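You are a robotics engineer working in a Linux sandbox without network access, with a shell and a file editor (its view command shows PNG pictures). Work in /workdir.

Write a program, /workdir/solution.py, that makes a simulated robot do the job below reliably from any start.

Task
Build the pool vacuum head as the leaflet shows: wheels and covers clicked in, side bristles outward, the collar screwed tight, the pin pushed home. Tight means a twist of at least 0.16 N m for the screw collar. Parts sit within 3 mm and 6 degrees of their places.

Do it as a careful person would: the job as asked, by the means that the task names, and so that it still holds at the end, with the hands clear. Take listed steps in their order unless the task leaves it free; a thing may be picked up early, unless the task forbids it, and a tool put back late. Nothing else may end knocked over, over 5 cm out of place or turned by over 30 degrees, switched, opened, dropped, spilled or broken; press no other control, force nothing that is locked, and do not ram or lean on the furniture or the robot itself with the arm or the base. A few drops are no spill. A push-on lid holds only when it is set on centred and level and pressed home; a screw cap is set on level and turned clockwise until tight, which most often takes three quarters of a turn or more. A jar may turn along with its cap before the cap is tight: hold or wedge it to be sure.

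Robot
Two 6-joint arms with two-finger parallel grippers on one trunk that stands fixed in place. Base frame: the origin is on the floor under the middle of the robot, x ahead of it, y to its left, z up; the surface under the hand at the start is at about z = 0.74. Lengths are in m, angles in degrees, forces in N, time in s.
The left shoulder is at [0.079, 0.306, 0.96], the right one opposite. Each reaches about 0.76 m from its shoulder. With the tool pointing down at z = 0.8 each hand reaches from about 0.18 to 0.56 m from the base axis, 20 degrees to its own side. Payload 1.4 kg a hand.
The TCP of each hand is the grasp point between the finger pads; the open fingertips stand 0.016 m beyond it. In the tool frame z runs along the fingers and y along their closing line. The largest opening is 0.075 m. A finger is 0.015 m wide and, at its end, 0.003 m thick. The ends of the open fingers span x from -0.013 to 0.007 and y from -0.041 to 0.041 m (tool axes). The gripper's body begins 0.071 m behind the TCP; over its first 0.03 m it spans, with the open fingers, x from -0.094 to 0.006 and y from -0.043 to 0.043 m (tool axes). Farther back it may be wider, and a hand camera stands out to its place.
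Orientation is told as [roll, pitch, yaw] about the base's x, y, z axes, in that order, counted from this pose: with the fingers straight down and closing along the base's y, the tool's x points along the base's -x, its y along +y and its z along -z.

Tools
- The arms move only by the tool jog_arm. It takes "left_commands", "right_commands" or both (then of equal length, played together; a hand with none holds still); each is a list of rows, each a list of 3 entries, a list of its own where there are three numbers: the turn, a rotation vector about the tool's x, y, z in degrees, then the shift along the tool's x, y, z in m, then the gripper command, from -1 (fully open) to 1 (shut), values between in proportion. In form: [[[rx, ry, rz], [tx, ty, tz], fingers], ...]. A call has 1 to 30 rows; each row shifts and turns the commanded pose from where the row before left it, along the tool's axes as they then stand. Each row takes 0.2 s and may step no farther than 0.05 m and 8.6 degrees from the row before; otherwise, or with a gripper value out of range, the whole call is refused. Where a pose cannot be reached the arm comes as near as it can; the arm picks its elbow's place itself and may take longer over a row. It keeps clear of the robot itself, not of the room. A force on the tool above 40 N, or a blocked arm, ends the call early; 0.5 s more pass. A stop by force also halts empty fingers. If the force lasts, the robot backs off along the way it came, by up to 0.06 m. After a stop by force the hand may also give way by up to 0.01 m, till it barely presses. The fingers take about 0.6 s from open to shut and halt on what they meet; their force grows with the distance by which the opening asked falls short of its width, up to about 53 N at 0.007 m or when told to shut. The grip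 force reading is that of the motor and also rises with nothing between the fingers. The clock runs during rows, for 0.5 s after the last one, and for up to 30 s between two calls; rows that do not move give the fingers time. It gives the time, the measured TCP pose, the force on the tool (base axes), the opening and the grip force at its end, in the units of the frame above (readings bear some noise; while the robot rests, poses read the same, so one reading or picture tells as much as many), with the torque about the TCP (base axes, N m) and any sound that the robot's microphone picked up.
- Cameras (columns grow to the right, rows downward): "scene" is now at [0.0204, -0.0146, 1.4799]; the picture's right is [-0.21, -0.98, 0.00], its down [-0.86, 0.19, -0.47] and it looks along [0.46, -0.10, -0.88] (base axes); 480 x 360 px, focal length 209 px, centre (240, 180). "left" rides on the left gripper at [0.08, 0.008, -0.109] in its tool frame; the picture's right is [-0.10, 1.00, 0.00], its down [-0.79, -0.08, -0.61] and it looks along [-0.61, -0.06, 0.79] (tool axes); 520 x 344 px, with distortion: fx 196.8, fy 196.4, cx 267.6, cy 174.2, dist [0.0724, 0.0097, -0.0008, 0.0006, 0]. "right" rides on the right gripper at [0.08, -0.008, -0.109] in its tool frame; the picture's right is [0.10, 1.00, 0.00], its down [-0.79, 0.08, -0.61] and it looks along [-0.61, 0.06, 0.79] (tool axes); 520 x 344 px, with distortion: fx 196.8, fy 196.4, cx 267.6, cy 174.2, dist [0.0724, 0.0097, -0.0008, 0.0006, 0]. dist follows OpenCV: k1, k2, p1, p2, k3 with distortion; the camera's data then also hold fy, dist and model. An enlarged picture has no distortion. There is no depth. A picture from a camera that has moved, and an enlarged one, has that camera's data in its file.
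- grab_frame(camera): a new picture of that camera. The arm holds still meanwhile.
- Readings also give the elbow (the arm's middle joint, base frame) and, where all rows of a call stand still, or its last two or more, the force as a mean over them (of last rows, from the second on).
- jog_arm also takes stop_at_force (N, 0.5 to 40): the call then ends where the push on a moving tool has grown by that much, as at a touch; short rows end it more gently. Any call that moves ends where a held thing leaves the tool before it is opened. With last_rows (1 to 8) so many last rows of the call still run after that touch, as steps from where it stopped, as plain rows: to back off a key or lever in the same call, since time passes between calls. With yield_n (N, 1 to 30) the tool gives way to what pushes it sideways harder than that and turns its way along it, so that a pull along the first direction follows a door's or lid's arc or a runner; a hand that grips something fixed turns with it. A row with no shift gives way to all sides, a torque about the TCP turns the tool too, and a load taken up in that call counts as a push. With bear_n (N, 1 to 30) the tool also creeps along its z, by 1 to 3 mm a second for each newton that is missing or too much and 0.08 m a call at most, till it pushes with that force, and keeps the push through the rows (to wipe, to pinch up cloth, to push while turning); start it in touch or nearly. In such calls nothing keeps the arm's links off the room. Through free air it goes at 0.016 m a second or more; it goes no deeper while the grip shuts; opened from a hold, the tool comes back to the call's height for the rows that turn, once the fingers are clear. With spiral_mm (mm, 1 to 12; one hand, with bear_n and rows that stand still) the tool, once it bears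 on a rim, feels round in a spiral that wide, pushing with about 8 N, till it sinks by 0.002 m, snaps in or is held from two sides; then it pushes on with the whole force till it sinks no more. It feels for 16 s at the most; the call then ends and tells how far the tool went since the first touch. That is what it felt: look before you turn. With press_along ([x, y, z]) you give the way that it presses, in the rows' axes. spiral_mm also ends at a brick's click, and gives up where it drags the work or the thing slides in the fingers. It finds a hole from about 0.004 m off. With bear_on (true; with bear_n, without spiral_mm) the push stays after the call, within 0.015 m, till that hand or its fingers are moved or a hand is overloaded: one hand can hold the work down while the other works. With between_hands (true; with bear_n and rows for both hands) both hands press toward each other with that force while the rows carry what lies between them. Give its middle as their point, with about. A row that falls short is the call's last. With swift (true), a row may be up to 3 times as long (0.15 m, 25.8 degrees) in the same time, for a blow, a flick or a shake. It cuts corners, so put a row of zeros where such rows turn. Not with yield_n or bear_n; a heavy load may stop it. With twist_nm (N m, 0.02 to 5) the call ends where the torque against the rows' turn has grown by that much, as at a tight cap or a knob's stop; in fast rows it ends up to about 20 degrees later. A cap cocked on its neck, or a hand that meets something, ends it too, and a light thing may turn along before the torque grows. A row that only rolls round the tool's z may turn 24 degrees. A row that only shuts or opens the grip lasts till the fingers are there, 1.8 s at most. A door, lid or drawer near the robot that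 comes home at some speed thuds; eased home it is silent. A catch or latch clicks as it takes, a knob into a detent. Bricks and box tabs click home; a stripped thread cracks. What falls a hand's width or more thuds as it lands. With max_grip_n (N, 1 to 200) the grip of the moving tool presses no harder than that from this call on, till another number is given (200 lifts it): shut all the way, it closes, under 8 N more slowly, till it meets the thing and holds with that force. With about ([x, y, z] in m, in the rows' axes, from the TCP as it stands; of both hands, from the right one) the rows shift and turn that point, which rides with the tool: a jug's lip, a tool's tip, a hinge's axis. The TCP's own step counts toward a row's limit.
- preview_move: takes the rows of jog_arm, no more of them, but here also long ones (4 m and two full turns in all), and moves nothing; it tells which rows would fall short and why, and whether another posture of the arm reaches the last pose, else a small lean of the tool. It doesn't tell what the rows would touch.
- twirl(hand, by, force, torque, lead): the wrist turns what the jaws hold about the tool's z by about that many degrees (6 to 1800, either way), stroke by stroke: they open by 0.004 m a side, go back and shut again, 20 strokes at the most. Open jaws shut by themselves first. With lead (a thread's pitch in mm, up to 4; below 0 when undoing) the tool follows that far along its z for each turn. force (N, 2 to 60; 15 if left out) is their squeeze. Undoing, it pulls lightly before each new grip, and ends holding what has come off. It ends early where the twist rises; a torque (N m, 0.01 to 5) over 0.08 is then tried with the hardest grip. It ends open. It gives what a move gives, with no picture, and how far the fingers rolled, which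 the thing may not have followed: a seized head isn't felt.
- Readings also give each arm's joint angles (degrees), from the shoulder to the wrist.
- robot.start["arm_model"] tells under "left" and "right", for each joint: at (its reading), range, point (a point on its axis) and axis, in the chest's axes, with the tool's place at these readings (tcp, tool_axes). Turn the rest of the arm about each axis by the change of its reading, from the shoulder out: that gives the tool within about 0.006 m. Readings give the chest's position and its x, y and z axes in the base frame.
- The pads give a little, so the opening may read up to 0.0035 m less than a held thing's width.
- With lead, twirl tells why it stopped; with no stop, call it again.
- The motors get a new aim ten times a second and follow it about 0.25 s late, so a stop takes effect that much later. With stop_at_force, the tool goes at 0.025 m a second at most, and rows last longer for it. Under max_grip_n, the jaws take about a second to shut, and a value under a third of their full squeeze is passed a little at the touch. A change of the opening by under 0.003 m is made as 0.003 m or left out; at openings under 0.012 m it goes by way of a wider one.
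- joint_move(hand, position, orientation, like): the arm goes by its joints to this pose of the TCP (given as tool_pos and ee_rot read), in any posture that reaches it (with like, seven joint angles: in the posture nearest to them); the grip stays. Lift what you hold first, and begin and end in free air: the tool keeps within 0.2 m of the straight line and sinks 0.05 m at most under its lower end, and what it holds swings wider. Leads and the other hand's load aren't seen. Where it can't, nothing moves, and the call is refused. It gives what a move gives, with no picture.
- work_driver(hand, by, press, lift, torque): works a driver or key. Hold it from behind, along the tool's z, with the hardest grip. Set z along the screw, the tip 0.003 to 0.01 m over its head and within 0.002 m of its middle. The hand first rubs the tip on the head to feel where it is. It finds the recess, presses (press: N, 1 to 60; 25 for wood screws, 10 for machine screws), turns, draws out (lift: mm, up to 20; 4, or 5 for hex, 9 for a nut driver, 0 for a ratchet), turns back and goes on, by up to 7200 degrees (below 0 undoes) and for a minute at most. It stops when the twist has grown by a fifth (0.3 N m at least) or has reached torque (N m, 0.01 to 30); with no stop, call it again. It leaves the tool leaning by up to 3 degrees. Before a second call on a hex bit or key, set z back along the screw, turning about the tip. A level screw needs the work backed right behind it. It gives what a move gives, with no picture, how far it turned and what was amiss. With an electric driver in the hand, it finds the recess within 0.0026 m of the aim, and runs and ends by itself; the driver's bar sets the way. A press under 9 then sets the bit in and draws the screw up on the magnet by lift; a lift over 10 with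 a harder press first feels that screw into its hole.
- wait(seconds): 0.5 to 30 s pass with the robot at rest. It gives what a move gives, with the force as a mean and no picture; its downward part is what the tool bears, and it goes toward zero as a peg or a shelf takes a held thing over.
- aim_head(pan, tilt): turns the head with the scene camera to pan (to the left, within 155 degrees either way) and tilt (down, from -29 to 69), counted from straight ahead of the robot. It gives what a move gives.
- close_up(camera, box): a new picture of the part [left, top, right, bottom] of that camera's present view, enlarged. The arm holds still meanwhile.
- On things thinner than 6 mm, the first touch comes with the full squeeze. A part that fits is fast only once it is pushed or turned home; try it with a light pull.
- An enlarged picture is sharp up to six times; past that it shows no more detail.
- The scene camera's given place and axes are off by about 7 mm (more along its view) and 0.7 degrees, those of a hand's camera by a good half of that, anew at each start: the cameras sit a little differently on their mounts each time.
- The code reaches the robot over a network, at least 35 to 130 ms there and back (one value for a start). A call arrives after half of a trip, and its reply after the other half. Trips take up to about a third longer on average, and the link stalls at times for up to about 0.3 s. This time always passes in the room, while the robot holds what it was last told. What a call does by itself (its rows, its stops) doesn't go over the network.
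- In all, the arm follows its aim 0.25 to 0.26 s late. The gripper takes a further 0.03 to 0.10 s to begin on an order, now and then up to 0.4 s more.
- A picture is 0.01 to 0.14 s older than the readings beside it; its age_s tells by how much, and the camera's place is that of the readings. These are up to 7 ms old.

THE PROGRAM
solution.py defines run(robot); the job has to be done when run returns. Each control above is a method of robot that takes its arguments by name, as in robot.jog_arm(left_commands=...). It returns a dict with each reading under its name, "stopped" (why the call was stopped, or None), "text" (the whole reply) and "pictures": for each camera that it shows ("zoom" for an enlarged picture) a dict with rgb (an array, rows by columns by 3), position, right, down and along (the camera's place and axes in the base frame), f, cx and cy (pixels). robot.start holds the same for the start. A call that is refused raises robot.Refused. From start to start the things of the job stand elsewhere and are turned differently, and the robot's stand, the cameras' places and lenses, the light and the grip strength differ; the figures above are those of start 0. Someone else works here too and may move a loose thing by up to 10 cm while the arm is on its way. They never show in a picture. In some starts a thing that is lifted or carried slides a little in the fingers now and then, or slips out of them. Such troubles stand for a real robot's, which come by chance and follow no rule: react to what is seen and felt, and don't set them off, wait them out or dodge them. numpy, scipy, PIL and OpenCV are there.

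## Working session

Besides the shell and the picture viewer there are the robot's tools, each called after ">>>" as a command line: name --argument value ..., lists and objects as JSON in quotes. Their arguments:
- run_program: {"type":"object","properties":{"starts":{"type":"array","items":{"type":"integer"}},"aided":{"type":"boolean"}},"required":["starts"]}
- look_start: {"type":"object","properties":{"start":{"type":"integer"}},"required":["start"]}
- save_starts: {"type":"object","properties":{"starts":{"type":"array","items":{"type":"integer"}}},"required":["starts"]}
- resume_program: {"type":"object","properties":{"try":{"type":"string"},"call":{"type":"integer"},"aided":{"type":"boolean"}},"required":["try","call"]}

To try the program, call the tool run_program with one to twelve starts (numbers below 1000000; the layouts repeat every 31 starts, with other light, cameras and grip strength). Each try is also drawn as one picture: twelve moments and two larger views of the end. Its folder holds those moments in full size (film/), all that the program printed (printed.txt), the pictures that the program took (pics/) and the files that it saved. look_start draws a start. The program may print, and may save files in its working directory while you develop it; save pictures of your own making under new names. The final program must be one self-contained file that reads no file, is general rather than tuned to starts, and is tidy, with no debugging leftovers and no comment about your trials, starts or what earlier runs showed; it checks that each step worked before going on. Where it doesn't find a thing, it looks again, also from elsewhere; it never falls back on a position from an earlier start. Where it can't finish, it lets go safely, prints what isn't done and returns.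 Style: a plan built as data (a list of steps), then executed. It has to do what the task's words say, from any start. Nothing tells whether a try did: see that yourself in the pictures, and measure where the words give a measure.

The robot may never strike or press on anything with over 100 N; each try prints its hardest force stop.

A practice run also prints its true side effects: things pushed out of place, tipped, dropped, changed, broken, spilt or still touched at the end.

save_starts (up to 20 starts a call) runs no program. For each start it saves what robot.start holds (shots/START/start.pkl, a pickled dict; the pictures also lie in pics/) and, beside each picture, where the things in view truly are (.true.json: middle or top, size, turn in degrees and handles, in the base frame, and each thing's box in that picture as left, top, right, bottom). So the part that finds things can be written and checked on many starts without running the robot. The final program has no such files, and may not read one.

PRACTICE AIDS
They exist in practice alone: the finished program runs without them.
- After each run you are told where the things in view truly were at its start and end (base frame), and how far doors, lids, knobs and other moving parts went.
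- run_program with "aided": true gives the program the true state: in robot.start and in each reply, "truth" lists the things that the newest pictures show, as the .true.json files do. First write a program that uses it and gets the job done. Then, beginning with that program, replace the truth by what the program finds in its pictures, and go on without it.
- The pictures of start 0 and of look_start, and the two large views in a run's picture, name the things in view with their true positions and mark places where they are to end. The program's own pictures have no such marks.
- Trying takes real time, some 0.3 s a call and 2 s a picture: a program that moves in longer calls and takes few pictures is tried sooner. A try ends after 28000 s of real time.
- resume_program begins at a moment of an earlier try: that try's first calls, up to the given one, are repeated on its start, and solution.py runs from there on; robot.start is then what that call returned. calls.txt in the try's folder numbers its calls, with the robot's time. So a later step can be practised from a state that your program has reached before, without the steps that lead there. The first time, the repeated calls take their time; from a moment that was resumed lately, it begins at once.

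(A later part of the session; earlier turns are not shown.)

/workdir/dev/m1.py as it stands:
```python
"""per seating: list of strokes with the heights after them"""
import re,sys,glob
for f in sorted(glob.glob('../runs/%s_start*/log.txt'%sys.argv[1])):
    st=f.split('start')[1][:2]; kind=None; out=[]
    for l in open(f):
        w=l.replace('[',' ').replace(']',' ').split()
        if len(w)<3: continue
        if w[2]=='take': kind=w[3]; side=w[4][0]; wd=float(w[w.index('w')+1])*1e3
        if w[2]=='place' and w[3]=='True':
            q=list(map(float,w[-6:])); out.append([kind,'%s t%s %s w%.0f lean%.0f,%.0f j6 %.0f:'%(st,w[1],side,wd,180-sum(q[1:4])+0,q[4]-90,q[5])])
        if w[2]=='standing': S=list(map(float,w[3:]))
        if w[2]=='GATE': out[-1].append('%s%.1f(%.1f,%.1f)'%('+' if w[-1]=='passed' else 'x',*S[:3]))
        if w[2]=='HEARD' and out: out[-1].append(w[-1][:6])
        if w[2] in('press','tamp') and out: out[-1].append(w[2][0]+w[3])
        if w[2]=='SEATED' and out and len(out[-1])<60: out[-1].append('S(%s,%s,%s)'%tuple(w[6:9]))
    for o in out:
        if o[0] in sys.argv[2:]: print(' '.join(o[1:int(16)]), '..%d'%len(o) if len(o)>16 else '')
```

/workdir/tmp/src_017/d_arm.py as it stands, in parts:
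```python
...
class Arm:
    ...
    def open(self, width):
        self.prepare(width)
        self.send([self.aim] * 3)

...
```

```bash
cd /workdir && awk '$2>=0' runs/017_start44/log.txt | grep -v "   fit" | sed -n '/STEP 17/,/STEP 21/p' | cut -c1-200 | head -170
```

```text
 336   598 STEP 17 fit the collar real 1087 cpu 68
 336   598 choose [2.4] False
 342   614 take collar right 2.4 at [ 499.9 -327.2  752.3] w 0.055 q [-3.1 58.8 65.7 54.6 90.1 -2. ]
 346   619 trim 0 [ 0.  -0.   0.  -1.4 -0.6 -0.5]
 347   622 grip 54.699999999999996 55.0 31.5
 349   624 held 0.59 [-0.1  0.1 -0.3 -0.2  0.1 -0. ] w 54.7
 349   624 place True [346.3   1.  803.3] q [ 52.7  38.1  94.   46.7  89.2 -95.3]
 354   634 standing 92.4 [ 1.4 -2. ] [-0.2  0.6 -0.5]
 357   637 standing 84.0 [0.6 1.4] [ 0.6 -0.9  0.1]
 357   637 trim 0 [ 0.   0.6  0.  -0.1  0.5  0. ]
 359   640 standing 70.4 [-1.4 -0.8] [-0.6  0.3  0.2]
 359   640 GATE 77 aim [0. 0.] passed
 362   643 standing 65.6 [0.5 1.3] [ 0.3 -0.6  0.1]
 370   655 trim 8 [ 0.  -0.1  0.  -0.2 -0.   0. ]
 372   657 standing 48.2 [-1.1 -2.3] [-1.5  0.4  0.1]
 372   657 GATE 56 aim [0. 0.] passed
 374   661 standing 15.8 [ 0.4 -0.3] [-0.4  0.3  0.1]
 375   663 press 4 [ 0.3  0.1 10.2]
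 380   668 SEATED collar 0.46 0.45 [ 0.1 -0.1 14.8 -0.4  0.2 -0. ] [ 0.4 -0.3 15.7] 
 380   668 best hold inf left [ 43.   36.6  93.5  55.4  95.1 116. ] [ 43.   36.6  93.5  55.4  95.1 116. ]
 380   668 TROUBLE Trouble('neither hand gets at it')
 384   673 SEATED collar 0.49 0.52 [-0.  -0.  13.9 -0.5 -0.5  0. ] [ 0.2 -0.1 15.2] 
 384   673 STATE 17
 384   673 STEP 18 screw the collar tight real 1281 cpu 74
 384   673 best hold 2.3 right [47.3 48.4 75.9 54.  89.4 -1.2] [42.3 44.8 82.8 51.1 89.7 53.8]
 393   690 trim 2 [ 0.  -0.4  0.   1.3  0.9  0.6]
 395   692 trim 0 [ 0.  -0.5  0.  -0.1 -1.4  0.3]
 397   703 stroke 0 w 54.3 [ -0.   -1.4  -0.6   0.2  -0.  -59.4] [0.09, -0.11, 0.05] [-2.  -1.9 -0.3]
 401   706 SEATED collar 0.48 0.48 [-0.1 -0.1 14.3  0.   0.2 -0. ] [-0.2 -0.1 14.5] 
 401   706 deck moved [ 0.3 -0.2  0.1 -0.1 -0.1  0.2]
 404   712 trim 0 [ 0.   0.2  0.  -0.9 -0.4  0.1]
 406   723 stroke 1 w 54.7 [  0.1  -0.3  -0.6   0.2   0.1 -59.3] [0.05, 0.0, 0.05] [ 1.1  1.9 -0.1]
 410   726 SEATED collar 0.51 0.50 [-0.2 -0.  13.9  0.   0.3 -0. ] [-0.2 -0.  14. ] 
 410   726 deck moved [ 0.3  0.1  0.1  0.1 -0.1  0.1]
 414   734 trim 1 [ 0.   0.2  0.  -1.3 -0.9  0. ]
 416   744 KEYS {'stopped in row 22 (right hand)': 'the torque grew by the amount asked; the commanded pose is now the measured one'}
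 416   744 STOPPED stopped in row 22 (right hand): the torque grew by the amount asked; the commanded pose is now the measured one | time: 744.5 left_tool_pos: [-0.0037, 0.54, 0.9759] left_ee_rot: [0.
 417   745 halted stopped in row 22 (right hand): the torque grew by the amount asked; the commanded pose is now the measured one
 417   745 stroke 2 w 55.1 [ -0.6   0.3  -0.7  -0.4  -0.  -51.9] [0.09, 0.01, 0.0] [ 0.1 -0.4  0.7]
 421   748 SEATED collar 0.56 0.55 [-0.2  0.  13.5  0.1  0.2 -0. ] [-0.2  0.  13.6] 
 421   748 deck moved [-0.4  0.5 -0.   0.1 -0.   0.2]
 424   753 trim 0 [ 0.  -0.4  0.  -1.2 -0.1 -0. ]
 426   763 stroke 3 w 54.7 [ -0.1   0.2  -0.4   0.3  -0.  -59.5] [-0.04, -0.01, 0.08] [ 0.5  0.6 -0.3]
 430   766 SEATED collar 0.57 0.57 [-0.2 -0.1 13.  -0.1  0.2  0. ] [-0.2 -0.1 13.1] 
 430   766 deck moved [-0.7  0.8  0.2  0.1  0.1  0.2]
 433   772 trim 0 [ 0.  -0.6  0.  -0.7 -1.4  0. ]
 435   784 stroke 4 w 55.1 [ -0.1  -0.5  -0.4   0.1   0.2 -59.6] [-0.14, 0.13, 0.03] [-0.7 -0.2  0.4]
 439   787 SEATED collar 0.53 0.54 [-0.2 -0.1 12.5  0.2  0.2 -0. ] [-0.2 -0.1 12.6] 
 439   787 deck moved [0.1 0.  0.2 0.2 0.  0.2]
 442   793 trim 0 [ 0.   0.8  0.  -0.  -0.9  0.1]
 444   804 stroke 5 w 54.3 [  0.4  -0.9  -0.5   0.2  -0.  -59.5] [0.12, 0.05, 0.08] [3.8 2.3 0.5]
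 448   807 SEATED collar 0.55 0.55 [-0.2 -0.1 12.1  0.   0.2 -0. ] [-0.3 -0.  12.3] 
 448   807 deck moved [-0.9  1.1  0.1  0.1  0.1  0.3]
 451   813 trim 0 [ 0.  -0.2  0.   1.4 -0.6 -0.1]
 453   825 stroke 6 w 55.1 [  0.2  -1.6  -0.7   0.4  -0.8 -59.3] [0.0, 0.05, 0.12] [4.2 3.  1.3]
 457   828 SEATED collar 0.51 0.51 [-0.2 -0.1 11.6  0.1  0.3 -0. ] [-0.3 -0.  11.9] 
 457   828 deck moved [-0.6  0.7 -0.4 -0.   0.5  0.2]
 460   834 trim 0 [0.  0.1 0.  1.4 1.3 0.4]
 462   845 stroke 7 w 54.7 [  0.1  -1.9  -0.5   0.6  -0.5 -59.5] [-0.1, 0.02, 0.09] [ 2.1  2.2 -0.1]
 466   848 SEATED collar 0.52 0.49 [-0.2 -0.  11.  -0.   0.1 -0. ] [-0.1  0.  11. ] 
 466   848 deck moved [-1.9  1.3 -0.2 -0.1  0.4  0.4]
 469   854 trim 0 [ 0.  -0.   0.   0.6  0.6  0.2]
 471   864 STOPPED stopped in row 22 (right hand): the torque grew by the amount asked; the commanded pose is now the measured one | time: 863.7 left_tool_pos: [-0.0038, 0.5401, 0.9759] left_ee_rot: [
 472   864 halted stopped in row 22 (right hand): the torque grew by the amount asked; the commanded pose is now the measured one
 472   864 stroke 8 w 54.3 [  1.1  -1.9  -0.4   0.5  -0.9 -51.5] [-0.03, 0.0, -0.04] [0.7 1.7 0.3]
 476   867 SEATED collar 0.53 0.53 [-0.2  0.1 10.6 -0.  -0.  -0. ] [-0.3  0.1 10.8] 
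 476   867 deck moved [-0.2  0.   0.1 -0.   0.4  0.1]
 480   875 trim 1 [ 0.  -1.1  0.  -0.5 -0.9 -0.1]
 482   885 stroke 9 w 54.7 [ -0.3  -0.2  -0.2   0.1   0.2 -59.2] [0.28, -0.1, 0.03] [-0.3 -1.4 -0.9]
 486   888 SEATED collar 0.55 0.56 [-0.2 -0.  10.1 -0.   0.1 -0. ] [-0.2  0.  10.2] 
 486   888 deck moved [ 0.2  0.3  0.4  0.1 -0.   0.2]
 490   896 trim 1 [ 0.  -0.4  0.   1.1 -0.4 -0.1]
 492   905 stroke 10 w 54.7 [ -0.2  -1.7  -0.6   0.3  -0.9 -59.3] [0.14, -0.09, 0.02] [-1.7 -2.2 -0.2]
 496   907 SEATED collar 0.56 0.56 [ 0.  -0.1  9.2  0.3  0.1  0. ] [ 0.  -0.1  9.2] 
 496   907 deck moved [-0.5  0.2 -0.3 -0.2  0.7  0.2]
 499   914 trim 0 [ 0.  -0.2  0.  -0.  -0.7  0.1]
 501   924 stroke 11 w 55.1 [ -0.2  -1.1  -0.7   0.4  -0.3 -59.5] [0.09, -0.08, 0.06] [-0.6 -1.6 -0.6]
 505   926 SEATED collar 0.55 0.54 [ 0.  -0.1  8.7  0.2  0.1 -0. ] [-0.  -0.   8.8] 
 505   926 deck moved [-0.4  0.2 -0.1 -0.   0.1  0.2]
 508   932 trim 0 [ 0.   0.   0.  -0.1 -0.5  0.2]
 510   945 stroke 12 w 54.3 [ -0.3  -1.3  -0.7   0.5  -0.5 -59.4] [-0.12, -0.14, 0.09] [-3.  -3.3 -0.7]
 514   947 SEATED collar 0.57 0.57 [-0.1 -0.1  8.5  0.2  0.  -0. ] [-0.  -0.1  8.4] 
 514   947 deck moved [-0.5  0.3  0.  -0.   0.2  0.1]
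 517   953 trim 0 [ 0.  -0.4  0.   0.6 -0.8 -0. ]
 519   966 KEYS {'stopped in row 26 (right hand)': 'the torque grew by the amount asked; the commanded pose is now the measured one'}
 519   966 STOPPED stopped in row 26 (right hand): the torque grew by the amount asked; the commanded pose is now the measured one | time: 965.5 left_tool_pos: [-0.0037, 0.5401, 0.976] left_ee_rot: [0
 520   966 halted stopped in row 26 (right hand): the torque grew by the amount asked; the commanded pose is now the measured one
 520   966 stroke 13 w 54.7 [  0.9  -1.8  -0.5   0.5  -0.8 -59.6] [-0.13, 0.1, 0.0] [0.2 0.8 0.2]
 524   969 SEATED collar 0.57 0.57 [ 0.  -0.1  7.7  0.   0.1 -0. ] [-0.  -0.1  7.8] 
 524   969 deck moved [0.1 0.5 0.  0.1 0.2 0.1]
 528   977 trim 1 [ 0.  -0.5  0.  -0.  -0.6 -0.2]
 530   988 stroke 14 w 55.1 [ -0.9   0.5  -0.6   0.   -0.3 -59.2] [0.23, 0.04, 0.06] [ 0.9 -1.2  0.6]
 534   990 SEATED collar 0.57 0.56 [-0.1 -0.   7.5 -0.3  0.1  0. ] [-0.1 -0.   7.6] 
 534   990 deck moved [-1.3  1.1  0.2 -0.   0.4  0.3]
 537   996 trim 0 [ 0.  -0.4  0.   0.4  1.   0.6]
 539  1009 stroke 15 w 54.3 [  0.4  -1.6  -0.6   0.6  -0.5 -59.9] [-0.07, -0.07, 0.02] [0.9 1.4 0. ]
 543  1011 SEATED collar 0.56 0.53 [-0.2 -0.   7.3 -0.1  0.1  0. ] [-0.   0.1  6.9] 
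 543  1011 deck moved [-0.6  0.3 -0.5 -0.   0.4  0.2]
 547  1019 trim 1 [ 0.  -1.3  0.  -0.4 -0.4 -0.1]
 549  1028 stroke 16 w 54.7 [ -1.1   0.2  -0.7   0.   -0.4 -58.7] [0.57, -0.22, 0.07] [-1.  -2.7  0. ]
 553  1032 SEATED collar 0.56 0.55 [-0.1 -0.   6.5 -0.2  0.3 -0. ] [-0.1  0.1  6.6] 
 553  1032 deck moved [-0.7  1.  -0.2  0.1  0.   0.2]
 556  1038 trim 0 [ 0.  -0.4  0.   0.9  1.2  0.3]
 558  1051 stroke 17 w 54.7 [ -0.2  -0.7  -0.6   0.7  -0.3 -59.6] [-0.06, 0.12, 0.09] [2.4 0.3 1. ]
 562  1054 SEATED collar 0.55 0.55 [-0.2 -0.1  6.1 -0.   0.2  0. ] [-0.2 -0.   6.2] 
 562  1054 deck moved [-1.5  1.5 -0.3 -0.   0.6  0.4]
 565  1060 trim 0 [ 0.  -1.2  0.   0.6 -0.1  0.2]
 567  1067 KEYS {'stopped in row 12 (right hand)': 'the torque grew by the amount asked; the commanded pose is now the measured one'}
 567  1067 STOPPED stopped in row 12 (right hand): the torque grew by the amount asked; the commanded pose is now the measured one | time: 1067.0 left_tool_pos: [-0.0037, 0.5401, 0.976] left_ee_rot: [
 568  1068 halted stopped in row 12 (right hand): the torque grew by the amount asked; the commanded pose is now the measured one
 568  1068 stroke 18 w 54.3 [ -0.2   0.3  -0.5   0.6  -0.7 -23.1] [-0.29, -0.02, -0.01] [-0.5  0.2 -0.3]
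 572  1071 SEATED collar 0.55 0.54 [-0.1 -0.   6.3  0.2  0.5  0. ] [-0.1  0.   6.2] 
 572  1071 deck moved [-0.3  0.2 -0.3 -0.1  0.3  0.1]
 573  1074 STATE 18
 573  1074 STEP 19 fit the fork real 2579 cpu 102
 573  1074 choose [0.5] False
 578  1084 take fork right 1.1 at [ 475.1 -183.2  801.4] w 0.028 q [ 17.3  38.8  82.7  54.2  79.8 -71.7]
 584  1093 trim 2 [ 0.  -1.4  0.   0.4 -0.  -0.4]
 585  1095 grip 27.0 28.0 53.0
 587  1097 held 0.45 [ 0.1  0.   0.3  0.3  0.4 -0.3] w 27.0
 587  1097 place True [401.4   0.7 857.9] q [ 42.6  43.5  70.6  59.8  79.3 -59.6]
 591  1102 standing 105.2 [-0.  -0.8] [-0.   0.2 -0.7]
 594  1106 standing 52.0 [3.1 1.5] [ 0.8 -0.8  0. ]
 597  1111 trim 3 [ 0.   1.8  0.   0.1 -0.   0.1]
 598  1111 standing 52.2 [2.  2.3] [ 0.8 -0.6  0.3]
 599  1113 trim 1 [ 0.   1.7  0.  -0.   0.2  0.2]
 601  1115 standing 39.4 [-1.2 -0.6] [0.  1.1 0.3]
 601  1115 GATE 44 aim [0. 0.] passed
 604  1118 standing 24.0 [2.3 1.7] [ 0.7 -0.4 -0.2]
 616  1136 trim 11 [ 0.  -0.3  0.  -0.2 -0.3  0. ]
 617  1136 standing 19.5 [1.1 1.6] [ 0.7  0.1 -0.2]
 620  1140 trim 3 [ 0.  -0.8  0.   0.1  0.2  0.1]
 622  1142 standing 14.7 [0.4 0.5] [0.3 0.5 0.2]
 622  1142 GATE 15.6 aim [0. 0.] BLOCKED farther 0.7
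 627  1150 trim 5 [ 0.  -0.   0.  -0.2  0.1  0. ]
 628  1150 standing 19.7 [1.3 1.2] [ 0.5  0.  -0.1]
 640  1168 trim 11 [ 0.  -0.5  0.  -0.1  0.4 -0.2]
 642  1170 standing 10.6 [-0.2 -0.1] [ 0.3  1.  -0.2]
 642  1170 GATE 15.6 aim [-0.2 -0.2] passed
 644  1172 held 0.53 [-0.3  0.1  1.   0.3  0.6  0.3] w 26.6
 644  1172 standing -0.9 [0.2 0.8] [-0.5 -0.5 -0.2]
 645  1175 press 6 [-3.1 -2.6  7.7]
 650  1180 deck 0.51 [-0.3  2.7 -0.7 -0.   0.2  0.2]
 650  1180 SEATED fork 0.57 0.58 [-0.3 -0.3 -1.  -0.4 -0.3 -0.2] [-0.2 -0.5 -0.7] 
 650  1180 STATE 19
 650  1180 STEP 20 fit the pin real 2799 cpu 107
 650  1180 choose [8.6] True
 656  1194 take pin right 8.6 at [ 374.  -440.8  747. ] w 0.0152 q [-20.1  39.3 104.9  34.8  90.2 -33.4]
 662  1202 trim 2 [ 0.  -1.2  0.  -0.2 -0.1  0.4]
 663  1204 grip 15.2 15.2 53.4
 665  1206 held 0.52 [-1.4 -0.   1.1  0.4  3.  -0.5] w 15.2
 665  1206 place False [ 480.1 -375.   760.8] q [ -5.4  46.6  90.4  42.9  87.6 -94.3]
 671  1218 choose [4.6] True
 676  1229 take pin right 4.5 at [ 481.  -375.   750.4] w 0.0152 q [  1.1  47.8  91.6  40.7 130.2  92.9]
 682  1238 trim 2 [ 0.  -0.7  0.   1.4  1.3 -0.5]
 683  1240 grip 15.2 15.2 52.7
 685  1242 held 0.61 [-0.3 -0.   0.6  0.2  1.5 -0.2] w 15.2
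 685  1242 place True [401.7 -37.6 800.7] q [ 29.   32.  111.   12.5  54.9 -51.5]
 690  1252 standing 41.0 [  0.8 108.8] [-0.5 -1.  -0.3]
 693  1256 deck 0.53 [ 0.4 -2.6  0.4 -0.1 -0.7 -0.3]
 693  1256 standing 35.5 [ 6.6 -1.8] [ 0.1  0.7 -1.2]
 700  1267 trim 7 [-1.3  0.   0.  -0.1  0.  -0.2]
 702  1269 standing 32.5 [ 1.4 -1.2] [-0.6  1.2 -0.9]
 702  1269 GATE 30 aim [0. 0.] BLOCKED farther -1.7
 709  1280 trim 7 [-1.7  0.3  0.   0.2  0.  -0.5]
 711  1282 standing 26.7 [-2.4  0.4] [-0.6  0.8 -0. ]
 711  1282 GATE 30 aim [0.  0.2] passed
 723  1301 trim 11 [-1.5 -0.5  0.  -2.1  0.   0.1]
 725  1303 standing 24.0 [-1.7 -0.4] [-0.6  0.3  0.2]
 725  1303 GATE 23.6 aim [0.  0.2] BLOCKED farther -2.0
```

```bash
cd /workdir/dev && python m1.py 017 weight | cut -c1-230; echo; python m1.py 017 cover brush wheel | cut -c1-200
```

```text
31 t249 l w30 lean32,-14 j6 -25: +2.1(-0.1,0.7) p6 S(-0.3,0.1,-0.5) 
31 t296 l w30 lean40,-24 j6 -29: x4.1(-0.7,-0.9) x4.1(-0.2,-0.5) +1.3(-0.4,-2.2) p6 S(-0.,0.,-0.5) 
31 t376 l w30 lean6,-2 j6 -32: +2.2(-0.2,0.3) p6 S(-0.2,-0.1,-1.6) 
31 t421 l w30 lean12,-7 j6 -40: 
31 t473 l w30 lean13,-8 j6 -40: x4.3(-0.7,0.4) x4.9(0.1,0.4) x5.1(-0.2,0.0) x4.9(1.0,0.4) x5.0(-0.5,-0.9) x5.8(-2.0,1.4) x4.5(1.0,-2.1) x5.3(1.1,2.4) x4.6(3.4,-0.4) x5.4(-2.8,-1.0) x4.8(-0.9,-3.0) x4.6(-1.0,3.1) x5.8(-4.3,1.4) x4.
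31 t660 l w30 lean13,-8 j6 -40: +2.3(-0.4,0.4) p6 S(-0.1,-0.1,-1.6) 
32 t249 l w30 lean30,-16 j6 -31: +-0.1(0.0,0.4) p6 S(0.1,0.3,-0.3) 
32 t324 l w30 lean36,-26 j6 -34: x4.0(-0.0,0.4) +0.9(0.1,-0.9) p6 S(0.3,0.1,-0.2) 
32 t404 l w30 lean4,-1 j6 -45: +0.7(-0.3,-0.0) p6 S(-0.2,0.3,-1.1) 
32 t451 l w30 lean-5,6 j6 -36: x2.8(-0.9,0.4) x3.2(-0.4,-0.3) x6.0(0.7,-0.2) x1.9(-1.2,1.3) x8.3(1.9,-1.1) x6.5(-2.3,-0.7) x4.7(0.3,1.3) x5.2(-0.6,-3.2) x3.9(2.2,0.8) x6.9(-1.7,0.1) x4.7(1.3,-1.7) x5.2(1.2,2.4) x5.1(-3.3,2.7) x4.9
32 t650 l w30 lean5,-1 j6 -38: +1.5(-0.8,0.3) p6 S(-0.4,0.3,-0.8) 
33 t243 l w30 lean10,-9 j6 -27: +0.6(-0.5,0.8) p6 S(-0.2,0.3,-0.6) 
33 t295 l w30 lean17,-16 j6 -33: +0.7(-0.4,0.1) p6 S(-0.4,0.3,-0.5) 
33 t352 l w30 lean-9,3 j6 -31: x3.5(0.1,0.7) +1.1(-0.7,1.0) p6 S(-0.1,0.2,-0.7) 
33 t402 l w30 lean13,-20 j6 -47: x5.1(0.7,1.0) +0.0(-0.3,-0.2) p6 S(-0.2,0.4,-0.6) 
35 t258 r w30 lean-2,7 j6 -59: x4.0(-0.3,-1.7) x3.6(2.2,1.5) x4.8(-2.1,-1.1) +0.1(-0.2,-0.1) p6 S(0.3,0.1,0.2) 
35 t400 r w30 lean5,-2 j6 -57: +0.5(-0.8,-0.0) p6 S(-0.4,-0.3,-0.9) 
35 t450 l w30 lean10,-9 j6 -57: +0.2(-0.6,0.3) p6 S(-0.3,0.4,-0.9) 
35 t496 l w30 lean3,-2 j6 -50: +1.5(-0.6,0.3) p6 S(-0.3,0.4,-0.5) 
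37 t242 l w30 lean4,-2 j6 -48: +0.5(-0.5,0.4) p6 S(-0.2,0.3,-0.7) 
37 t294 l w30 lean4,-1 j6 -41: +0.5(-0.2,-0.1) p6 S(0.,0.1,-0.6) 
37 t343 l w30 lean3,-23 j6 93: x2.6(-0.7,-0.8) x8.9(3.1,0.7) x9.0(2.1,-1.5) +1.1(-0.4,-1.1) p6 S(-0.2,-2.1,1.7) 
37 t410 l w30 lean8,-20 j6 -73: +-0.0(-0.3,-0.4) p6 S(-0.2,0.2,-0.9) 
38 t381 l w30 lean7,-7 j6 -39: +-0.7(-0.8,0.2) p6 S(-0.1,-0.3,-1.4) 
38 t473 l w30 lean19,-23 j6 -46: +1.0(-0.5,-0.2) p6 S(0.1,-0.1,-0.8) 
38 t530 l w30 lean0,-1 j6 -51: x3.6(-0.5,0.7) +0.5(-0.9,1.0) p6 S(-0.3,-0.2,-2.2) 
38 t590 l w30 lean13,-38 j6 -65: +-0.0(-0.3,0.1) p6 S(-0.,-0.1,-0.8) 
40 t410 l w30 lean-1,1 j6 -35: x4.2(-0.1,2.5) x2.4(-0.6,1.0) x6.9(0.4,-1.2) +0.9(0.2,0.4) p6 S(0.1,0.,-1.3) 
40 t513 l w30 lean6,-6 j6 -43: x3.4(-0.3,0.8) +0.7(-0.2,0.8) p6 S(-0.,-0.1,-0.8) 
40 t619 l w30 lean0,-1 j6 -50: x4.5(0.0,0.3) +0.4(-0.6,-0.0) p6 S(-0.3,0.,-1.3) 
40 t666 l w30 lean11,-28 j6 -65: +1.9(-0.5,-0.2) p6 S(0.1,0.1,-0.8) 
42 t390 l w30 lean3,-7 j6 -40: x4.8(0.5,1.4) x6.2(0.8,1.6) x3.9(-0.8,-2.1) +1.6(-0.3,1.0) p6 S(-0.1,0.1,-0.7) 
42 t515 l w30 lean10,-16 j6 -48: +1.4(-0.4,1.0) p6 S(-0.3,0.1,-0.5) 
42 t579 l w30 lean-12,7 j6 -50: x3.3(-1.4,1.5) +0.8(-0.9,0.7) p6 S(-0.2,0.1,-0.9) 
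42 t679 l w30 lean-6,1 j6 -58: +0.9(-0.5,0.0) p6 S(-0.3,0.3,-1.) 
44 t260 l w30 lean-2,1 j6 -36: +0.4(-0.4,0.2) p6 S(-0.2,0.3,-0.4) 
44 t318 l w30 lean8,-6 j6 -44: +0.4(-0.3,0.4) p6 S(-0.3,0.2,-0.8) 
44 t369 l w30 lean12,-14 j6 -53: +0.4(-0.7,-0.6) p6 S(-0.4,0.2,-0.5) 
44 t452 l w30 lean0,-1 j6 -56: +0.2(-0.2,-0.3) p6 S(-0.2,0.3,-0.8) 
49 t387 l w30 lean4,-3 j6 -44: x4.0(0.8,0.3) +0.6(-0.6,0.5) p6 S(-0.4,0.5,-0.4) 
49 t454 l w30 lean17,-16 j6 -52: x3.4(-0.3,1.0) x5.8(0.9,-0.3) +0.3(-0.4,0.9) p6 S(-0.4,0.2,-0.1) 
49 t521 l w30 lean6,-14 j6 104: +-0.3(-0.5,0.5) p6 S(-0.4,0.,0.6) 
49 t626 l w30 lean11,-20 j6 -70: x4.5(-0.4,1.2) +0.1(-0.3,0.2) p6 S(-0.2,0.4,-0.7) 

38 t232 l w14 lean15,26 j6 54: +21.0(-1.0,1.5) +9.6(-0.4,1.0) +4.9(0.5,0.0) p10 snap p20 
38 t306 l w14 lean24,32 j6 47: +20.9(-0.8,1.8) +8.6(-0.8,1.1) +4.4(0.3,0.5) snap 
38 t644 r w37 lean10,-8 j6 -36: +6.9(-0.9,-1.1) p10 snap p20 
38 t752 l w37 lean-2,0 j6 -56: +7.1(-0.7,1.0) p10 snap p20 
38 t852 r w37 lean2,-1 j6 -47: +7.7(-0.9,-0.7) p10 snap p20 
38 t903 r w37 lean7,-11 j6 -56: x11.7(-0.1,0.2) +6.8(-0.6,-0.9) p10 snap p20 
38 t1013 l w57 lean-3,1 j6 -64: +16.2(-0.3,-0.5) p10 p18 S(0.,0.1,0.6) 
38 t1086 r w57 lean1,-0 j6 -60: +16.6(0.0,0.1) p10 p18 S(0.,-0.,1.1) 
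40 t261 l w14 lean4,10 j6 55: +21.2(-1.9,1.3) +9.7(-1.4,0.7) +4.9(-0.2,0.4) p10 snap p20 
40 t328 l w14 lean14,15 j6 49: +22.0(-1.2,1.3) +8.8(-1.9,1.4) x8.2(0.1,0.6) +5.4(-0.3,0.5) snap p10 
40 t721 r w37 lean7,-8 j6 -33: +7.7(-0.6,-0.8) p10 snap p20 
40 t779 r w37 lean14,-16 j6 -40: +3.0(0.2,-0.8) p10 snap p20 
40 t843 r w37 lean-1,-2 j6 -43: x9.7(-0.4,-0.5) +6.6(-0.7,-1.7) p10 snap p20 
40 t944 r w37 lean-2,-2 j6 -49: +8.6(-0.5,-0.7) p10 snap p20 
40 t1108 l w17 lean9,5 j6 18: +14.4(-1.4,0.3) p10 p18 S(-0.3,0.1,1.3) 
40 t1212 r w57 lean1,-12 j6 107: +13.3(-0.4,-0.2) p10 p18 S(0.,0.4,0.9) 
42 t266 l w14 lean7,16 j6 53: +20.4(-0.8,1.5) +9.0(-1.4,0.9) +4.0(0.3,0.4) p10 snap p20 
42 t325 l w14 lean15,22 j6 47: +18.8(-0.9,1.5) +8.6(-0.8,0.8) +6.2(-0.5,0.3) p10 snap p20 
42 t786 l w37 lean-5,-0 j6 -53: +6.1(-0.9,1.3) p10 snap p20 
42 t899 l w37 lean-5,-0 j6 -59: +8.4(-0.9,0.9) p10 snap p20 
42 t966 r w37 lean-2,-3 j6 -48: +4.3(-0.0,-0.5) snap p10 
42 t1027 r w37 lean15,-28 j6 -60: +5.7(-0.9,-1.4) p10 snap p20 
42 t1156 l w57 lean-5,0 j6 -67: x18.2(0.1,0.5) +12.5(-0.1,-0.1) p10 p18 S(0.1,0.1,1.2) 
42 t1280 r w57 lean-2,-3 j6 -61: +12.6(-0.4,-2.0) p10 p18 S(-0.1,-0.,1.1) 
49 t261 l w14 lean7,8 j6 48: +15.5(-1.6,1.1) x14.8(0.3,1.1) +8.5(-0.6,0.7) +2.9(-0.5,0.5) p10 snap p20 
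49 t330 l w14 lean15,14 j6 42: +19.8(-2.1,1.4) x15.5(-1.5,1.2) +8.8(-1.2,0.8) +3.5(-0.4,0.5) p10 snap p20 
49 t751 l w37 lean1,-0 j6 -58: +6.7(-0.8,1.3) p10 snap p20 
49 t880 l w37 lean1,-0 j6 -63: +6.6(-0.8,1.4) p10 snap p20 
49 t993 r w37 lean-2,-2 j6 -47: x12.3(-0.6,0.6) +7.1(-0.8,-1.5) p10 snap p20 
49 t1100 r w37 lean-2,-2 j6 -53: +7.7(-0.5,-1.6) p10 snap p20 
49 t1205 l w57 lean5,-10 j6 -78: x15.9(-0.0,-0.8) x18.1(-0.2,1.2) x24.5(3.1,-1.7) x18.4(-0.1,0.3) x23.9(3.1,-1.3) x19.5(-0.1,-0.6) x22.2(2.3,-0.8) x18.6(-0.1,-1.3) x19.3(0.3,-0.8) x20.0(0.0,-0.4) x22.
```

```bash
cd /workdir/dev && python m1.py 017 ring swivel collar fork pin | cut -c1-260; cd ..; grep -h TROUBLE runs/017_*/log.txt | cut -c12- | sort | uniq -c
```

```text
31 t720 l w43 lean20,-12 j6 -32: +8.4(-0.4,1.6) S(-0.4,0.1,2.7) S(-0.3,-0.,2.5) S(-0.4,0.,2.4) 
31 t777 l w38 lean6,19 j6 -97: +6.6(0.3,0.4) p6 S(0.,-0.2,3.3) t15 t24 S(-0.3,-0.1,3.8) t15 t24 S(-0.,0.,3.7) t15 t24 S(-0.,-0.1,3.5) t15 t24 ..31
31 t1095 r w55 lean-5,11 j6 -80: +70.0(-1.5,-2.1) +49.9(-1.9,-1.7) p4 S(0.1,-0.,14.4) S(-0.1,0.,14.4) S(0.,0.,14.) S(-0.1,-0.,14.3) S(-0.,-0.1,13.7) S(0.,-0.1,13.1) S(-0.,-0.1,12.6) S(-0.1,-0.,12.2) S(-0.,-0.1,11.6) S(-0.1,-0.1,11.3) S(-0.1,-0.1,10.8) ..27
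31 t1550 r w28 lean3,-7 j6 -50: x46.1(0.9,0.5) +36.1(-3.6,-0.5) x16.5(0.4,-0.3) x16.2(-0.0,0.2) x15.6(-0.1,0.6) x15.6(0.1,0.5) x15.5(-0.6,0.4) x15.6(0.6,0.5) x15.4(-0.5,0.4) x15.5(0.6,0.5) x15.5(1.1,0.4) x15.1(1.0,0.5) x15.7(-0.5,0.1) +10.2(0.4,0.2) ..18
31 t2014 r w15 lean-2,-12 j6 97: x32.1(-1.3,-23.2) x27.8(-0.9,-0.4) x28.8(-1.3,-1.5) x29.0(0.2,-0.9) x28.8(1.2,0.9) x29.2(-1.4,-2.8) x29.4(1.4,-2.0) x29.4(-2.8,-0.1) x29.0(-1.2,2.8) x29.5(1.2,-0.1) x29.6(-0.8,-4.1) x29.8(-3.4,-3.2) x30.1(0.5,1.0) x29.2(1.5,-3.
31 t2272 r w15 lean-1,-10 j6 98: x33.9(-0.9,-23.0) x28.4(-0.4,0.3) x28.8(-0.6,-0.8) x29.0(-0.4,-1.2) x29.2(-0.1,0.2) x29.3(-2.4,-2.8) x29.4(1.5,-2.9) x29.4(-2.8,0.1) x29.6(0.7,0.4) x29.7(-1.3,1.7) x29.1(-1.3,-3.8) x29.3(1.4,-0.7) x29.4(1.2,2.5) x29.5(-2.6,2.4)
31 t2525 r w15 lean3,-43 j6 -81: +25.8(-0.3,-0.8) +19.7(0.0,0.2) S(0.5,-6.2,-0.2) S(0.5,-6.,-0.3) S(-0.1,-0.9,-0.1) 
32 t700 l w43 lean14,16 j6 51: +11.3(0.2,0.4) S(-0.,-0.2,-0.7) 
32 t762 r w38 lean-4,-9 j6 79: +4.1(-0.9,0.4) p6 S(-0.3,0.3,2.4) 
32 t807 r w55 lean-3,0 j6 -98: +68.8(-1.3,-1.6) +48.0(-1.6,-1.6) p4 S(0.1,0.1,14.6) S(-0.1,-0.1,14.5) S(0.,0.,14.6) 
32 t887 r w28 lean18,-6 j6 -18: +35.7(-3.4,-0.6) +8.1(-0.4,-0.6) p6 S(-0.2,0.4,-0.4) 
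33 t457 l w43 lean7,-22 j6 -67: +8.8(0.2,1.2) S(-0.,-0.3,2.7) S(0.,-0.1,3.1) S(0.,-0.2,2.9) 
33 t528 r w38 lean3,-0 j6 -57: +4.8(-0.1,-1.9) p6 S(-0.2,-0.4,3.) t15 t24 S(-0.4,-0.2,2.5) 
33 t591 r w55 lean3,-0 j6 -86: +69.6(-0.8,-1.1) +50.7(-1.5,-1.5) p4 S(-0.,0.,14.9) S(0.1,0.1,14.8) S(0.,-0.1,15.) 
33 t665 r w28 lean9,-8 j6 -38: x45.4(0.4,0.6) x44.6(0.3,0.8) x44.5(0.7,-1.6) +38.1(-2.9,-0.4) x15.8(0.5,0.4) x15.3(0.9,0.5) x15.7(1.2,0.5) x16.1(0.5,0.1) x14.5(1.0,0.7) x16.7(-0.5,-0.1) x16.0(1.4,0.4) x15.7(0.9,1.0) +11.3(-0.2,0.8) p6 ..17
33 t1091 r w15 lean10,-30 j6 106: x28.2(-1.3,0.5) x28.1(-1.2,-0.2) +24.4(-1.4,0.4) x21.5(-0.3,0.8) x21.7(-0.5,0.3) +19.2(0.1,-1.1) S(-0.,-9.6,0.) S(-0.,-9.6,0.) S(0.2,-0.4,-2.) 
35 t604 r w38 lean18,37 j6 69: x9.7(-0.5,0.7) x12.8(1.0,0.1) +5.3(-1.0,-0.2) p6 S(-0.,-0.3,-1.6) 
35 t731 r w55 lean6,-14 j6 85: 
35 t1003 r w28 lean24,3 j6 16: x43.1(-0.7,-0.6) x43.6(-3.0,-1.8) +36.4(-2.6,-0.8) x16.2(1.3,-0.4) x15.2(1.0,-0.5) x15.0(0.8,-0.2) x15.3(-1.5,-0.0) x15.0(0.4,-0.8) x15.2(0.0,-0.5) x15.4(-0.9,-1.0) x16.5(-0.2,-0.8) x15.8(1.0,-0.8) x15.7(0.7,-0.8) +11.1(-0.1,-1.0
35 t1544 r w15 lean22,-40 j6 -65: x33.2(4.9,-0.1) +24.6(-1.3,-0.7) x21.8(-0.4,-0.9) x21.8(0.2,-0.3) x25.8(0.0,-0.3) x21.1(0.1,-0.2) x21.6(0.6,0.8) x22.8(0.1,0.7) x23.3(0.1,0.5) x23.6(0.5,0.8) x25.5(1.1,0.7) x23.8(0.1,0.3) x22.7(0.1,0.4) x24.8(0.7,0.1) ..22
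35 t1977 r w15 lean12,-30 j6 105: x28.8(-0.4,0.4) x28.9(0.6,2.7) x29.0(-0.5,-0.1) x29.0(0.3,0.9) x29.0(-1.8,0.9) x29.0(-2.2,-1.4) x29.0(-0.5,2.8) x29.1(-2.5,-4.2) x29.2(3.5,1.2) x29.2(0.3,2.7) x29.4(2.8,-1.9) x29.4(3.6,-0.8) x29.3(0.8,1.1) x29.2(-2.6,3.4) ..22
35 t2366 r w15 lean12,-30 j6 105: +23.3(-3.2,1.1) x22.6(-4.3,-2.7) +28.6(6.3,-0.3) +22.6(-3.1,0.7) x22.2(2.2,1.0) x22.7(11.7,2.5) x21.0(-0.1,0.9) x23.0(-0.2,1.5) x22.3(0.2,-0.2) x23.4(3.4,2.7) x23.5(3.3,3.0) x23.5(1.2,-0.9) x23.8(0.5,4.3) x24.0(-4.8,-0.5) ..20
37 t456 l w43 lean3,-9 j6 -86: +7.9(-0.3,0.6) S(0.3,-0.1,-0.5) 
37 t501 l w38 lean-2,-8 j6 67: +6.2(-1.1,0.2) p6 S(0.1,-0.2,3.2) t15 t24 S(0.1,0.2,2.8) t15 t24 S(-0.,0.3,2.8) t15 t24 S(-0.2,0.4,2.7) t15 t24 ..17
37 t679 l w55 lean2,11 j6 -77: +73.3(-1.0,0.2) x53.9(-0.0,0.5) +53.3(-1.1,0.7) p4 S(0.,0.1,14.9) S(-0.,0.1,15.1) S(0.,-0.1,14.5) 
37 t765 r w28 lean29,1 j6 1: +37.5(-1.5,-0.4) x16.1(0.5,-0.1) +5.7(-0.3,-0.2) p6 S(-0.1,-0.,-0.1) 
37 t958 l w15 lean2,2 j6 -53: +26.0(1.6,-0.2) x24.6(0.1,0.3) x25.8(0.7,-1.1) x25.0(-2.0,-1.3) x24.6(1.2,-1.3) x24.6(0.6,-0.3) x23.5(-1.7,-1.8) x23.5(0.4,2.0) x23.6(-3.3,-1.1) x23.8(3.3,0.7) x23.3(-1.4,0.9) x23.6(1.2,-4.2) x23.9(5.0,2.8) x23.5(3.5,-2.0) ..22
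37 t1281 l w15 lean1,3 j6 -52: x27.6(-0.4,1.0) x28.9(-0.8,0.3) x31.4(2.8,3.0) x28.8(-0.1,-0.2) x29.5(-2.6,1.8) x29.8(1.4,0.6) x29.6(2.1,3.4) x29.9(-2.6,0.3) x30.1(1.4,-2.8) x29.8(3.3,0.6) x30.0(-1.3,-2.5) x30.3(-0.2,4.8) x30.0(-0.9,0.4) x30.3(1.3,-0.7) ..17
37 t1624 l w15 lean-5,10 j6 -49: x28.8(1.1,1.0) x29.2(0.3,0.5) x29.8(-0.7,4.3) x29.9(0.4,0.9) x29.9(0.9,-0.5) x29.9(-4.0,11.7) 
44 t500 l w43 lean-2,-8 j6 -91: +9.9(0.3,0.9) S(0.4,-0.5,2.5) S(0.5,-0.5,2.2) 
44 t565 l w38 lean-1,-8 j6 92: +4.1(-0.9,-0.4) p6 S(-0.4,-0.2,2.3) 
44 t624 r w55 lean1,-1 j6 -95: +70.4(-1.4,-0.8) +48.2(-1.1,-2.3) p4 S(0.1,-0.1,14.8) S(-0.,-0.,13.9) S(-0.1,-0.1,14.3) S(-0.2,-0.,13.9) S(-0.2,0.,13.5) S(-0.2,-0.1,13.) S(-0.2,-0.1,12.5) S(-0.2,-0.1,12.1) S(-0.2,-0.1,11.6) S(-0.2,-0.,11.) S(-0.2,0.1,10.6) ..26
44 t1097 r w28 lean6,-11 j6 -60: +39.4(-1.2,-0.6) x14.7(0.4,0.5) +10.6(-0.2,-0.1) p6 S(-0.3,-0.3,-1.) 
44 t1242 r w15 lean24,-35 j6 -52: x32.5(1.4,-1.2) +26.7(-2.4,0.4) x24.0(-1.7,-0.4) x23.2(-1.4,-1.0) x23.4(-1.4,-0.4) x23.3(-1.2,-1.4) x24.8(0.9,1.2) x22.7(-1.2,-1.8) x24.8(-1.9,1.5) x24.1(-1.8,-0.7) x23.8(-1.4,1.3) +29.0(1.6,-3.5) +25.2(-2.2,-1.0) +29.6(2.0,-7
44 t1622 r w15 lean26,-37 j6 -51: x33.1(1.2,-2.4) x30.6(0.9,-1.9) +25.2(-2.9,-0.0) x23.8(-2.4,-1.4) x24.2(-2.5,-1.6) x23.7(-2.6,-0.8) x23.5(-2.6,-0.6) +30.1(2.4,-4.8) +26.3(-2.5,-0.6) +30.2(1.6,-3.4) +25.4(-2.9,-0.6) x23.8(-2.9,-1.4) x23.7(-2.8,-1.0) x23.7(-2.
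44 t2021 r w15 lean25,-37 j6 -52: x33.4(5.2,-1.6) x28.1(-0.8,-1.1) x32.0(2.3,-1.3) +26.6(-1.7,0.3) x24.2(-1.2,-0.8) x23.4(-1.2,-0.4) x24.2(-0.3,1.2) +19.9(-0.3,-1.4) S(0.3,-11.8,-0.3) S(0.4,-12.2,-0.3) S(0.6,-0.5,-1.7) 
      7 TROUBLE Halted('left hand out of reach, approached as far as the arm can')
      1 TROUBLE Halted('stopped in row 10 (left hand): the held thing left the tool; the commanded pose is now the measured one')
      1 TROUBLE Halted('stopped in row 16 (right hand): the held thing left the tool; the commanded pose is now the measured one')
      2 TROUBLE Halted('stopped in row 7 (left hand): the held thing left the tool; the commanded pose is now the measured one')
      2 TROUBLE Lost('no collar is in sight')
      2 TROUBLE Lost('the deck is not where it was')
      1 TROUBLE Lost('the pin is not in its seat')
      1 TROUBLE Lost('the weight is not where it was')
     18 TROUBLE Trouble('neither hand gets at it')
      1 TROUBLE Trouble('the brush does not go in')
      1 TROUBLE Trouble('the brush is out of reach')
      7 TROUBLE Trouble('the pin does not go in')
      3 TROUBLE Trouble('the pin is out of reach')
      4 TROUBLE Trouble('the swivel does not go home')
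      2 TROUBLE Trouble('the weight does not go in')
      3 TROUBLE Trouble('there is no place within reach for it')
```

```bash
cd /workdir && cat > dev/o1.py <<'E'
import glob,sys,numpy as np
np.set_printoptions(precision=1,suppress=True,linewidth=200)
R={}
for f in sorted(glob.glob('runs/%s_start*/log.txt'%sys.argv[1])):
    for l in open(f):
        w=l.replace('[',' ').replace(']',' ').split()
        if len(w)>12 and w[2]=='SEATED': R.setdefault(w[3],[]).append(list(map(float,w[4:12]))+[int(f.split('start')[1].split('/')[0]),float(w[1])])
for k,v in R.items():
    v=np.array(v); a=np.hypot(v[:,2],v[:,4 if k=='pin' else 3]); t=np.hypot(v[:,5],v[:,7 if k=='pin' else 6])
    print(k,len(v),'q',np.percentile(v[:,0]*10,[0,10,50]),'aside',np.sort(a)[-5:],'tilt',np.sort(t)[-5:],'z',np.percentile(v[:,4],[0,10,50,90,100]))
    for r,aa,tt in zip(v,a,t):
        if aa>1.2 or tt>2: print('    ',r)
E
python dev/o1.py 017; sed -n '/STEP 19/,/STEP 20/p' runs/017_start33/log.txt | grep -v "  fit" | cut -c1-120 | head -70
```

```text
weight 40 q [5.6 6.  6.6] aside [0.5 0.5 0.5 0.6 2.1] tilt [1.2 1.2 1.6 2.8 4.5] z [-2.2 -1.3 -0.7 -0.2  1.7]
     [  0.6   0.7  -0.2  -2.1   1.7  -4.4  -0.8   0.5  37.  392. ]
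     [  0.8   0.8  -0.4   0.    0.6   2.3  -1.6   0.   49.  545. ]
ring 10 q [4.9 5.2 6.1] aside [0.3 0.4 0.4 0.6 0.7] tilt [1.3 1.8 1.9 2.7 4.2] z [-0.7 -0.5  2.5  2.9  3.1]
     [  0.6   0.6   0.4  -0.5   2.5  -1.3   2.4  -0.   44.  530. ]
     [  0.6   0.7   0.5  -0.5   2.2  -2.2   3.6  -0.   44.  534. ]
swivel 19 q [5.5 5.8 6.1] aside [0.4 0.4 0.4 0.4 0.5] tilt [1.6 1.6 1.6 1.6 1.7] z [-1.6  2.4  3.2  3.7  3.8]
collar 52 q [4.6 4.9 5.5] aside [0.2 0.2 0.2 0.2 0.2] tilt [0.6 0.7 0.7 0.7 1. ] z [ 5.9  6.5 11.6 14.8 15.1]
fork 6 q [4.8 4.9 5.3] aside [0.1 0.2 0.4 0.4 0.4] tilt [0.4 0.5 0.8 1.1 1.5] z [-1.  -0.9 -0.5  0.   0.1]
pin 10 q [1.  3.1 5.6] aside [0.5 0.5 0.6 1.8 2. ] tilt [1.6 2.  2.2 2.6 3. ] z [-2.  -1.7 -0.2  0.   0. ]
     [   0.6    0.6    0.5   -6.    -0.3   -1.2   -0.7    1.8   31.  2564. ]
     [   0.3    0.6    0.2   -0.4   -2.     2.1    1.9    1.6   33.  1219. ]
     [   0.6    0.6    0.4  -12.2   -0.3   -2.     0.7   -0.4   44.  2172. ]
     [   0.3    0.7    0.6   -0.5   -1.7    1.9    7.8    2.3   44.  2229. ]
brush 6 q [4.4 4.9 5.6] aside [0.1 0.1 0.1 0.3 0.4] tilt [0.7 0.9 0.9 1.3 1.7] z [0.6 0.8 1.1 1.2 1.3]
 392   644 STEP 19 fit the fork real 1227 cpu 72
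 392   644 choose [0.2] False
 396   652 take fork right 0.2 at [ 491.  -237.8  801.3] w 0.028 q [  9.6  38.6  83.1  51.2  81.5 -60.6]
 402   661 trim 2 [ 0.   0.6  0.  -1.1  0.5 -0.3]
 403   663 grip 26.9 28.0 48.2
 405   665 held 0.47 [ 1.2 -0.6 -0.9  1.3 -1.1  1.5] w 26.9
 405   665 place True [398.2 -67.3 858.3] q [ 35.8  33.4  87.5  49.7  82.4 -37.5]
 409   669 held 0.50 [ 0.8  0.2 -2.7 -0.6  0.3 -0.3] w 26.9
 409   669 standing 107.6 [-3.8  1.4] [0.3 1.3 0.8]
 412   673 standing 53.8 [1.2 4.8] [ 1.7 -0.8 -0.2]
 419   683 trim 7 [0.  2.5 0.  0.1 0.2 0.1]
 420   683 standing 52.4 [3.  1.1] [ 0.9 -0.7 -0.6]
 423   687 trim 3 [ 0.   2.2  0.  -0.  -0.1  0.1]
 425   690 standing 45.4 [0.4 0.6] [0.6 0.4 0.1]
 425   690 GATE 44 aim [0. 0.] BLOCKED farther -1.1
 437   706 trim 11 [0.  1.5 0.  0.4 0.3 0.1]
 438   706 standing 52.1 [2.1 0.6] [ 0.9 -0.4  0.2]
 443   713 trim 5 [0.  1.6 0.  0.1 0.2 0.1]
 445   716 standing 44.6 [0.3 0.8] [ 0.5  0.6 -0.1]
 445   716 GATE 44 aim [ 0.  -0.2] BLOCKED farther -1.6
 448   720 trim 3 [ 0.  -0.7  0.   0.  -0.1  0.1]
 449   720 standing 49.7 [1.3 0.6] [ 0.6 -0.1 -0.3]
 458   733 trim 9 [ 0.  -0.8  0.  -0.1 -0.2 -0.2]
 460   735 standing 44.5 [ 0.7 -1.6] [ 0.1  0.3 -0.3]
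 460   735 GATE 44 aim [ 0.  -0.6] BLOCKED farther -2.0
 462   738 trim 2 [ 0.   0.4  0.   0.  -0.1 -0.2]
 463   738 standing 50.6 [1.7 1.3] [ 0.8 -0.3 -0.2]
 469   747 trim 6 [ 0.   0.3  0.   0.1 -0.  -0. ]
 471   749 standing 38.1 [-2.9 -0.4] [0.1 1.4 0.2]
 471   749 GATE 44 aim [-0.6  0.2] passed
 474   751 standing 22.7 [-1.3  0.4] [ 0.1 -0.1 -0.9]
 486   768 trim 11 [ 0.   1.   0.  -0.1 -0.8 -0. ]
 487   768 standing 20.6 [2.7 0.4] [ 0.7 -1.1  0.2]
 499   785 trim 11 [ 0.   0.5  0.  -0.5 -1.   0.1]
 501   787 standing 15.8 [0.5 0.4] [ 0.6 -0.4  0.2]
 501   787 GATE 15.6 aim [0.  0.2] BLOCKED farther -2.2
 513   804 trim 11 [ 0.  -0.1  0.   0.9 -0.2  0. ]
 514   804 standing 19.9 [2.2 0.4] [ 0.9 -1.  -0.3]
 515   805 trim 1 [ 0.   0.   0.   0.2 -0.2 -0. ]
 517   808 standing 15.3 [0.9 0.5] [ 0.6 -0.4  0.4]
 517   808 GATE 15.6 aim [ 0.  -0.6] BLOCKED farther -1.9
 529   824 trim 11 [ 0.  -0.2  0.  -1.  -0.6  0.1]
 530   824 standing 20.0 [0.7 0.5] [ 1.  -0.6 -0.3]
 542   841 trim 11 [ 0.   1.3  0.  -0.7 -1.   0. ]
 544   843 standing 15.7 [1.2 0.5] [ 0.8 -0.6  0.1]
 544   843 GATE 15.6 aim [-0.4  0.6] BLOCKED farther -2.0
 556   860 trim 11 [ 0.   0.6  0.  -0.8  0.3  0.1]
 557   860 standing 21.3 [2.9 0.4] [ 1.1 -1.3  0.2]
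 563   868 trim 6 [ 0.  -0.1  0.   0.2 -0.1 -0.1]
 565   870 standing 16.1 [0.5 0.1] [ 0.9 -0.6 -0.2]
 565   870 GATE 15.6 aim [ 0. -1.] BLOCKED farther -2.4
 574   883 trim 9 [ 0.   1.1  0.   0.2  0.  -0.1]
 575   883 standing 21.0 [ 1.7 -0.1] [ 1.  -1.   0.3]
 578   887 trim 3 [ 0.   0.8  0.   0.1 -0.   0.1]
 580   890 held 0.58 [-0.4  0.1  1.4  0.2  0.3  0.2] w 26.7
 580   890 standing 14.5 [1.  0.7] [ 0.6 -0.7 -0.3]
 580   890 GATE 15.6 aim [ 0.  -1.2] BLOCKED farther -1.5
 592   906 trim 11 [ 0.  -0.9  0.   0.1 -1.  -0. ]
 593   906 standing 19.4 [1.  0.6] [ 0.8 -1.  -0.2]
 605   923 trim 11 [ 0.  -0.6  0.  -0.1 -0.4 -0.2]
 607   925 held 0.55 [ 0.5 -0.  -1.2 -0.  -0.3  0. ] w 26.7
 607   925 standing 16.7 [-0.5 -0.1] [ 1.2 -0.3 -0.1]
 607   925 GATE 15.6 aim [-0.8  0.4] BLOCKED farther -2.4
 619   942 trim 11 [ 0.  -0.3  0.  -0.7 -1.6 -0.2]
 620   942 standing 19.8 [1.8 0.6] [ 1.5 -0.8 -0.1]
 632   958 trim 11 [ 0.  -0.3  0.  -0.3 -2.  -0. ]
 634   960 standing 16.0 [1.4 0.4] [ 1.3 -0.6 -0.5]
 634   960 GATE 15.6 aim [0.  1.8] BLOCKED farther -2.7
 646   977 trim 11 [ 0.   1.1  0.   0.7 -0.  -0. ]
 647   977 standing 20.8 [1.7 0.6] [ 1.7 -1.  -0. ]
```

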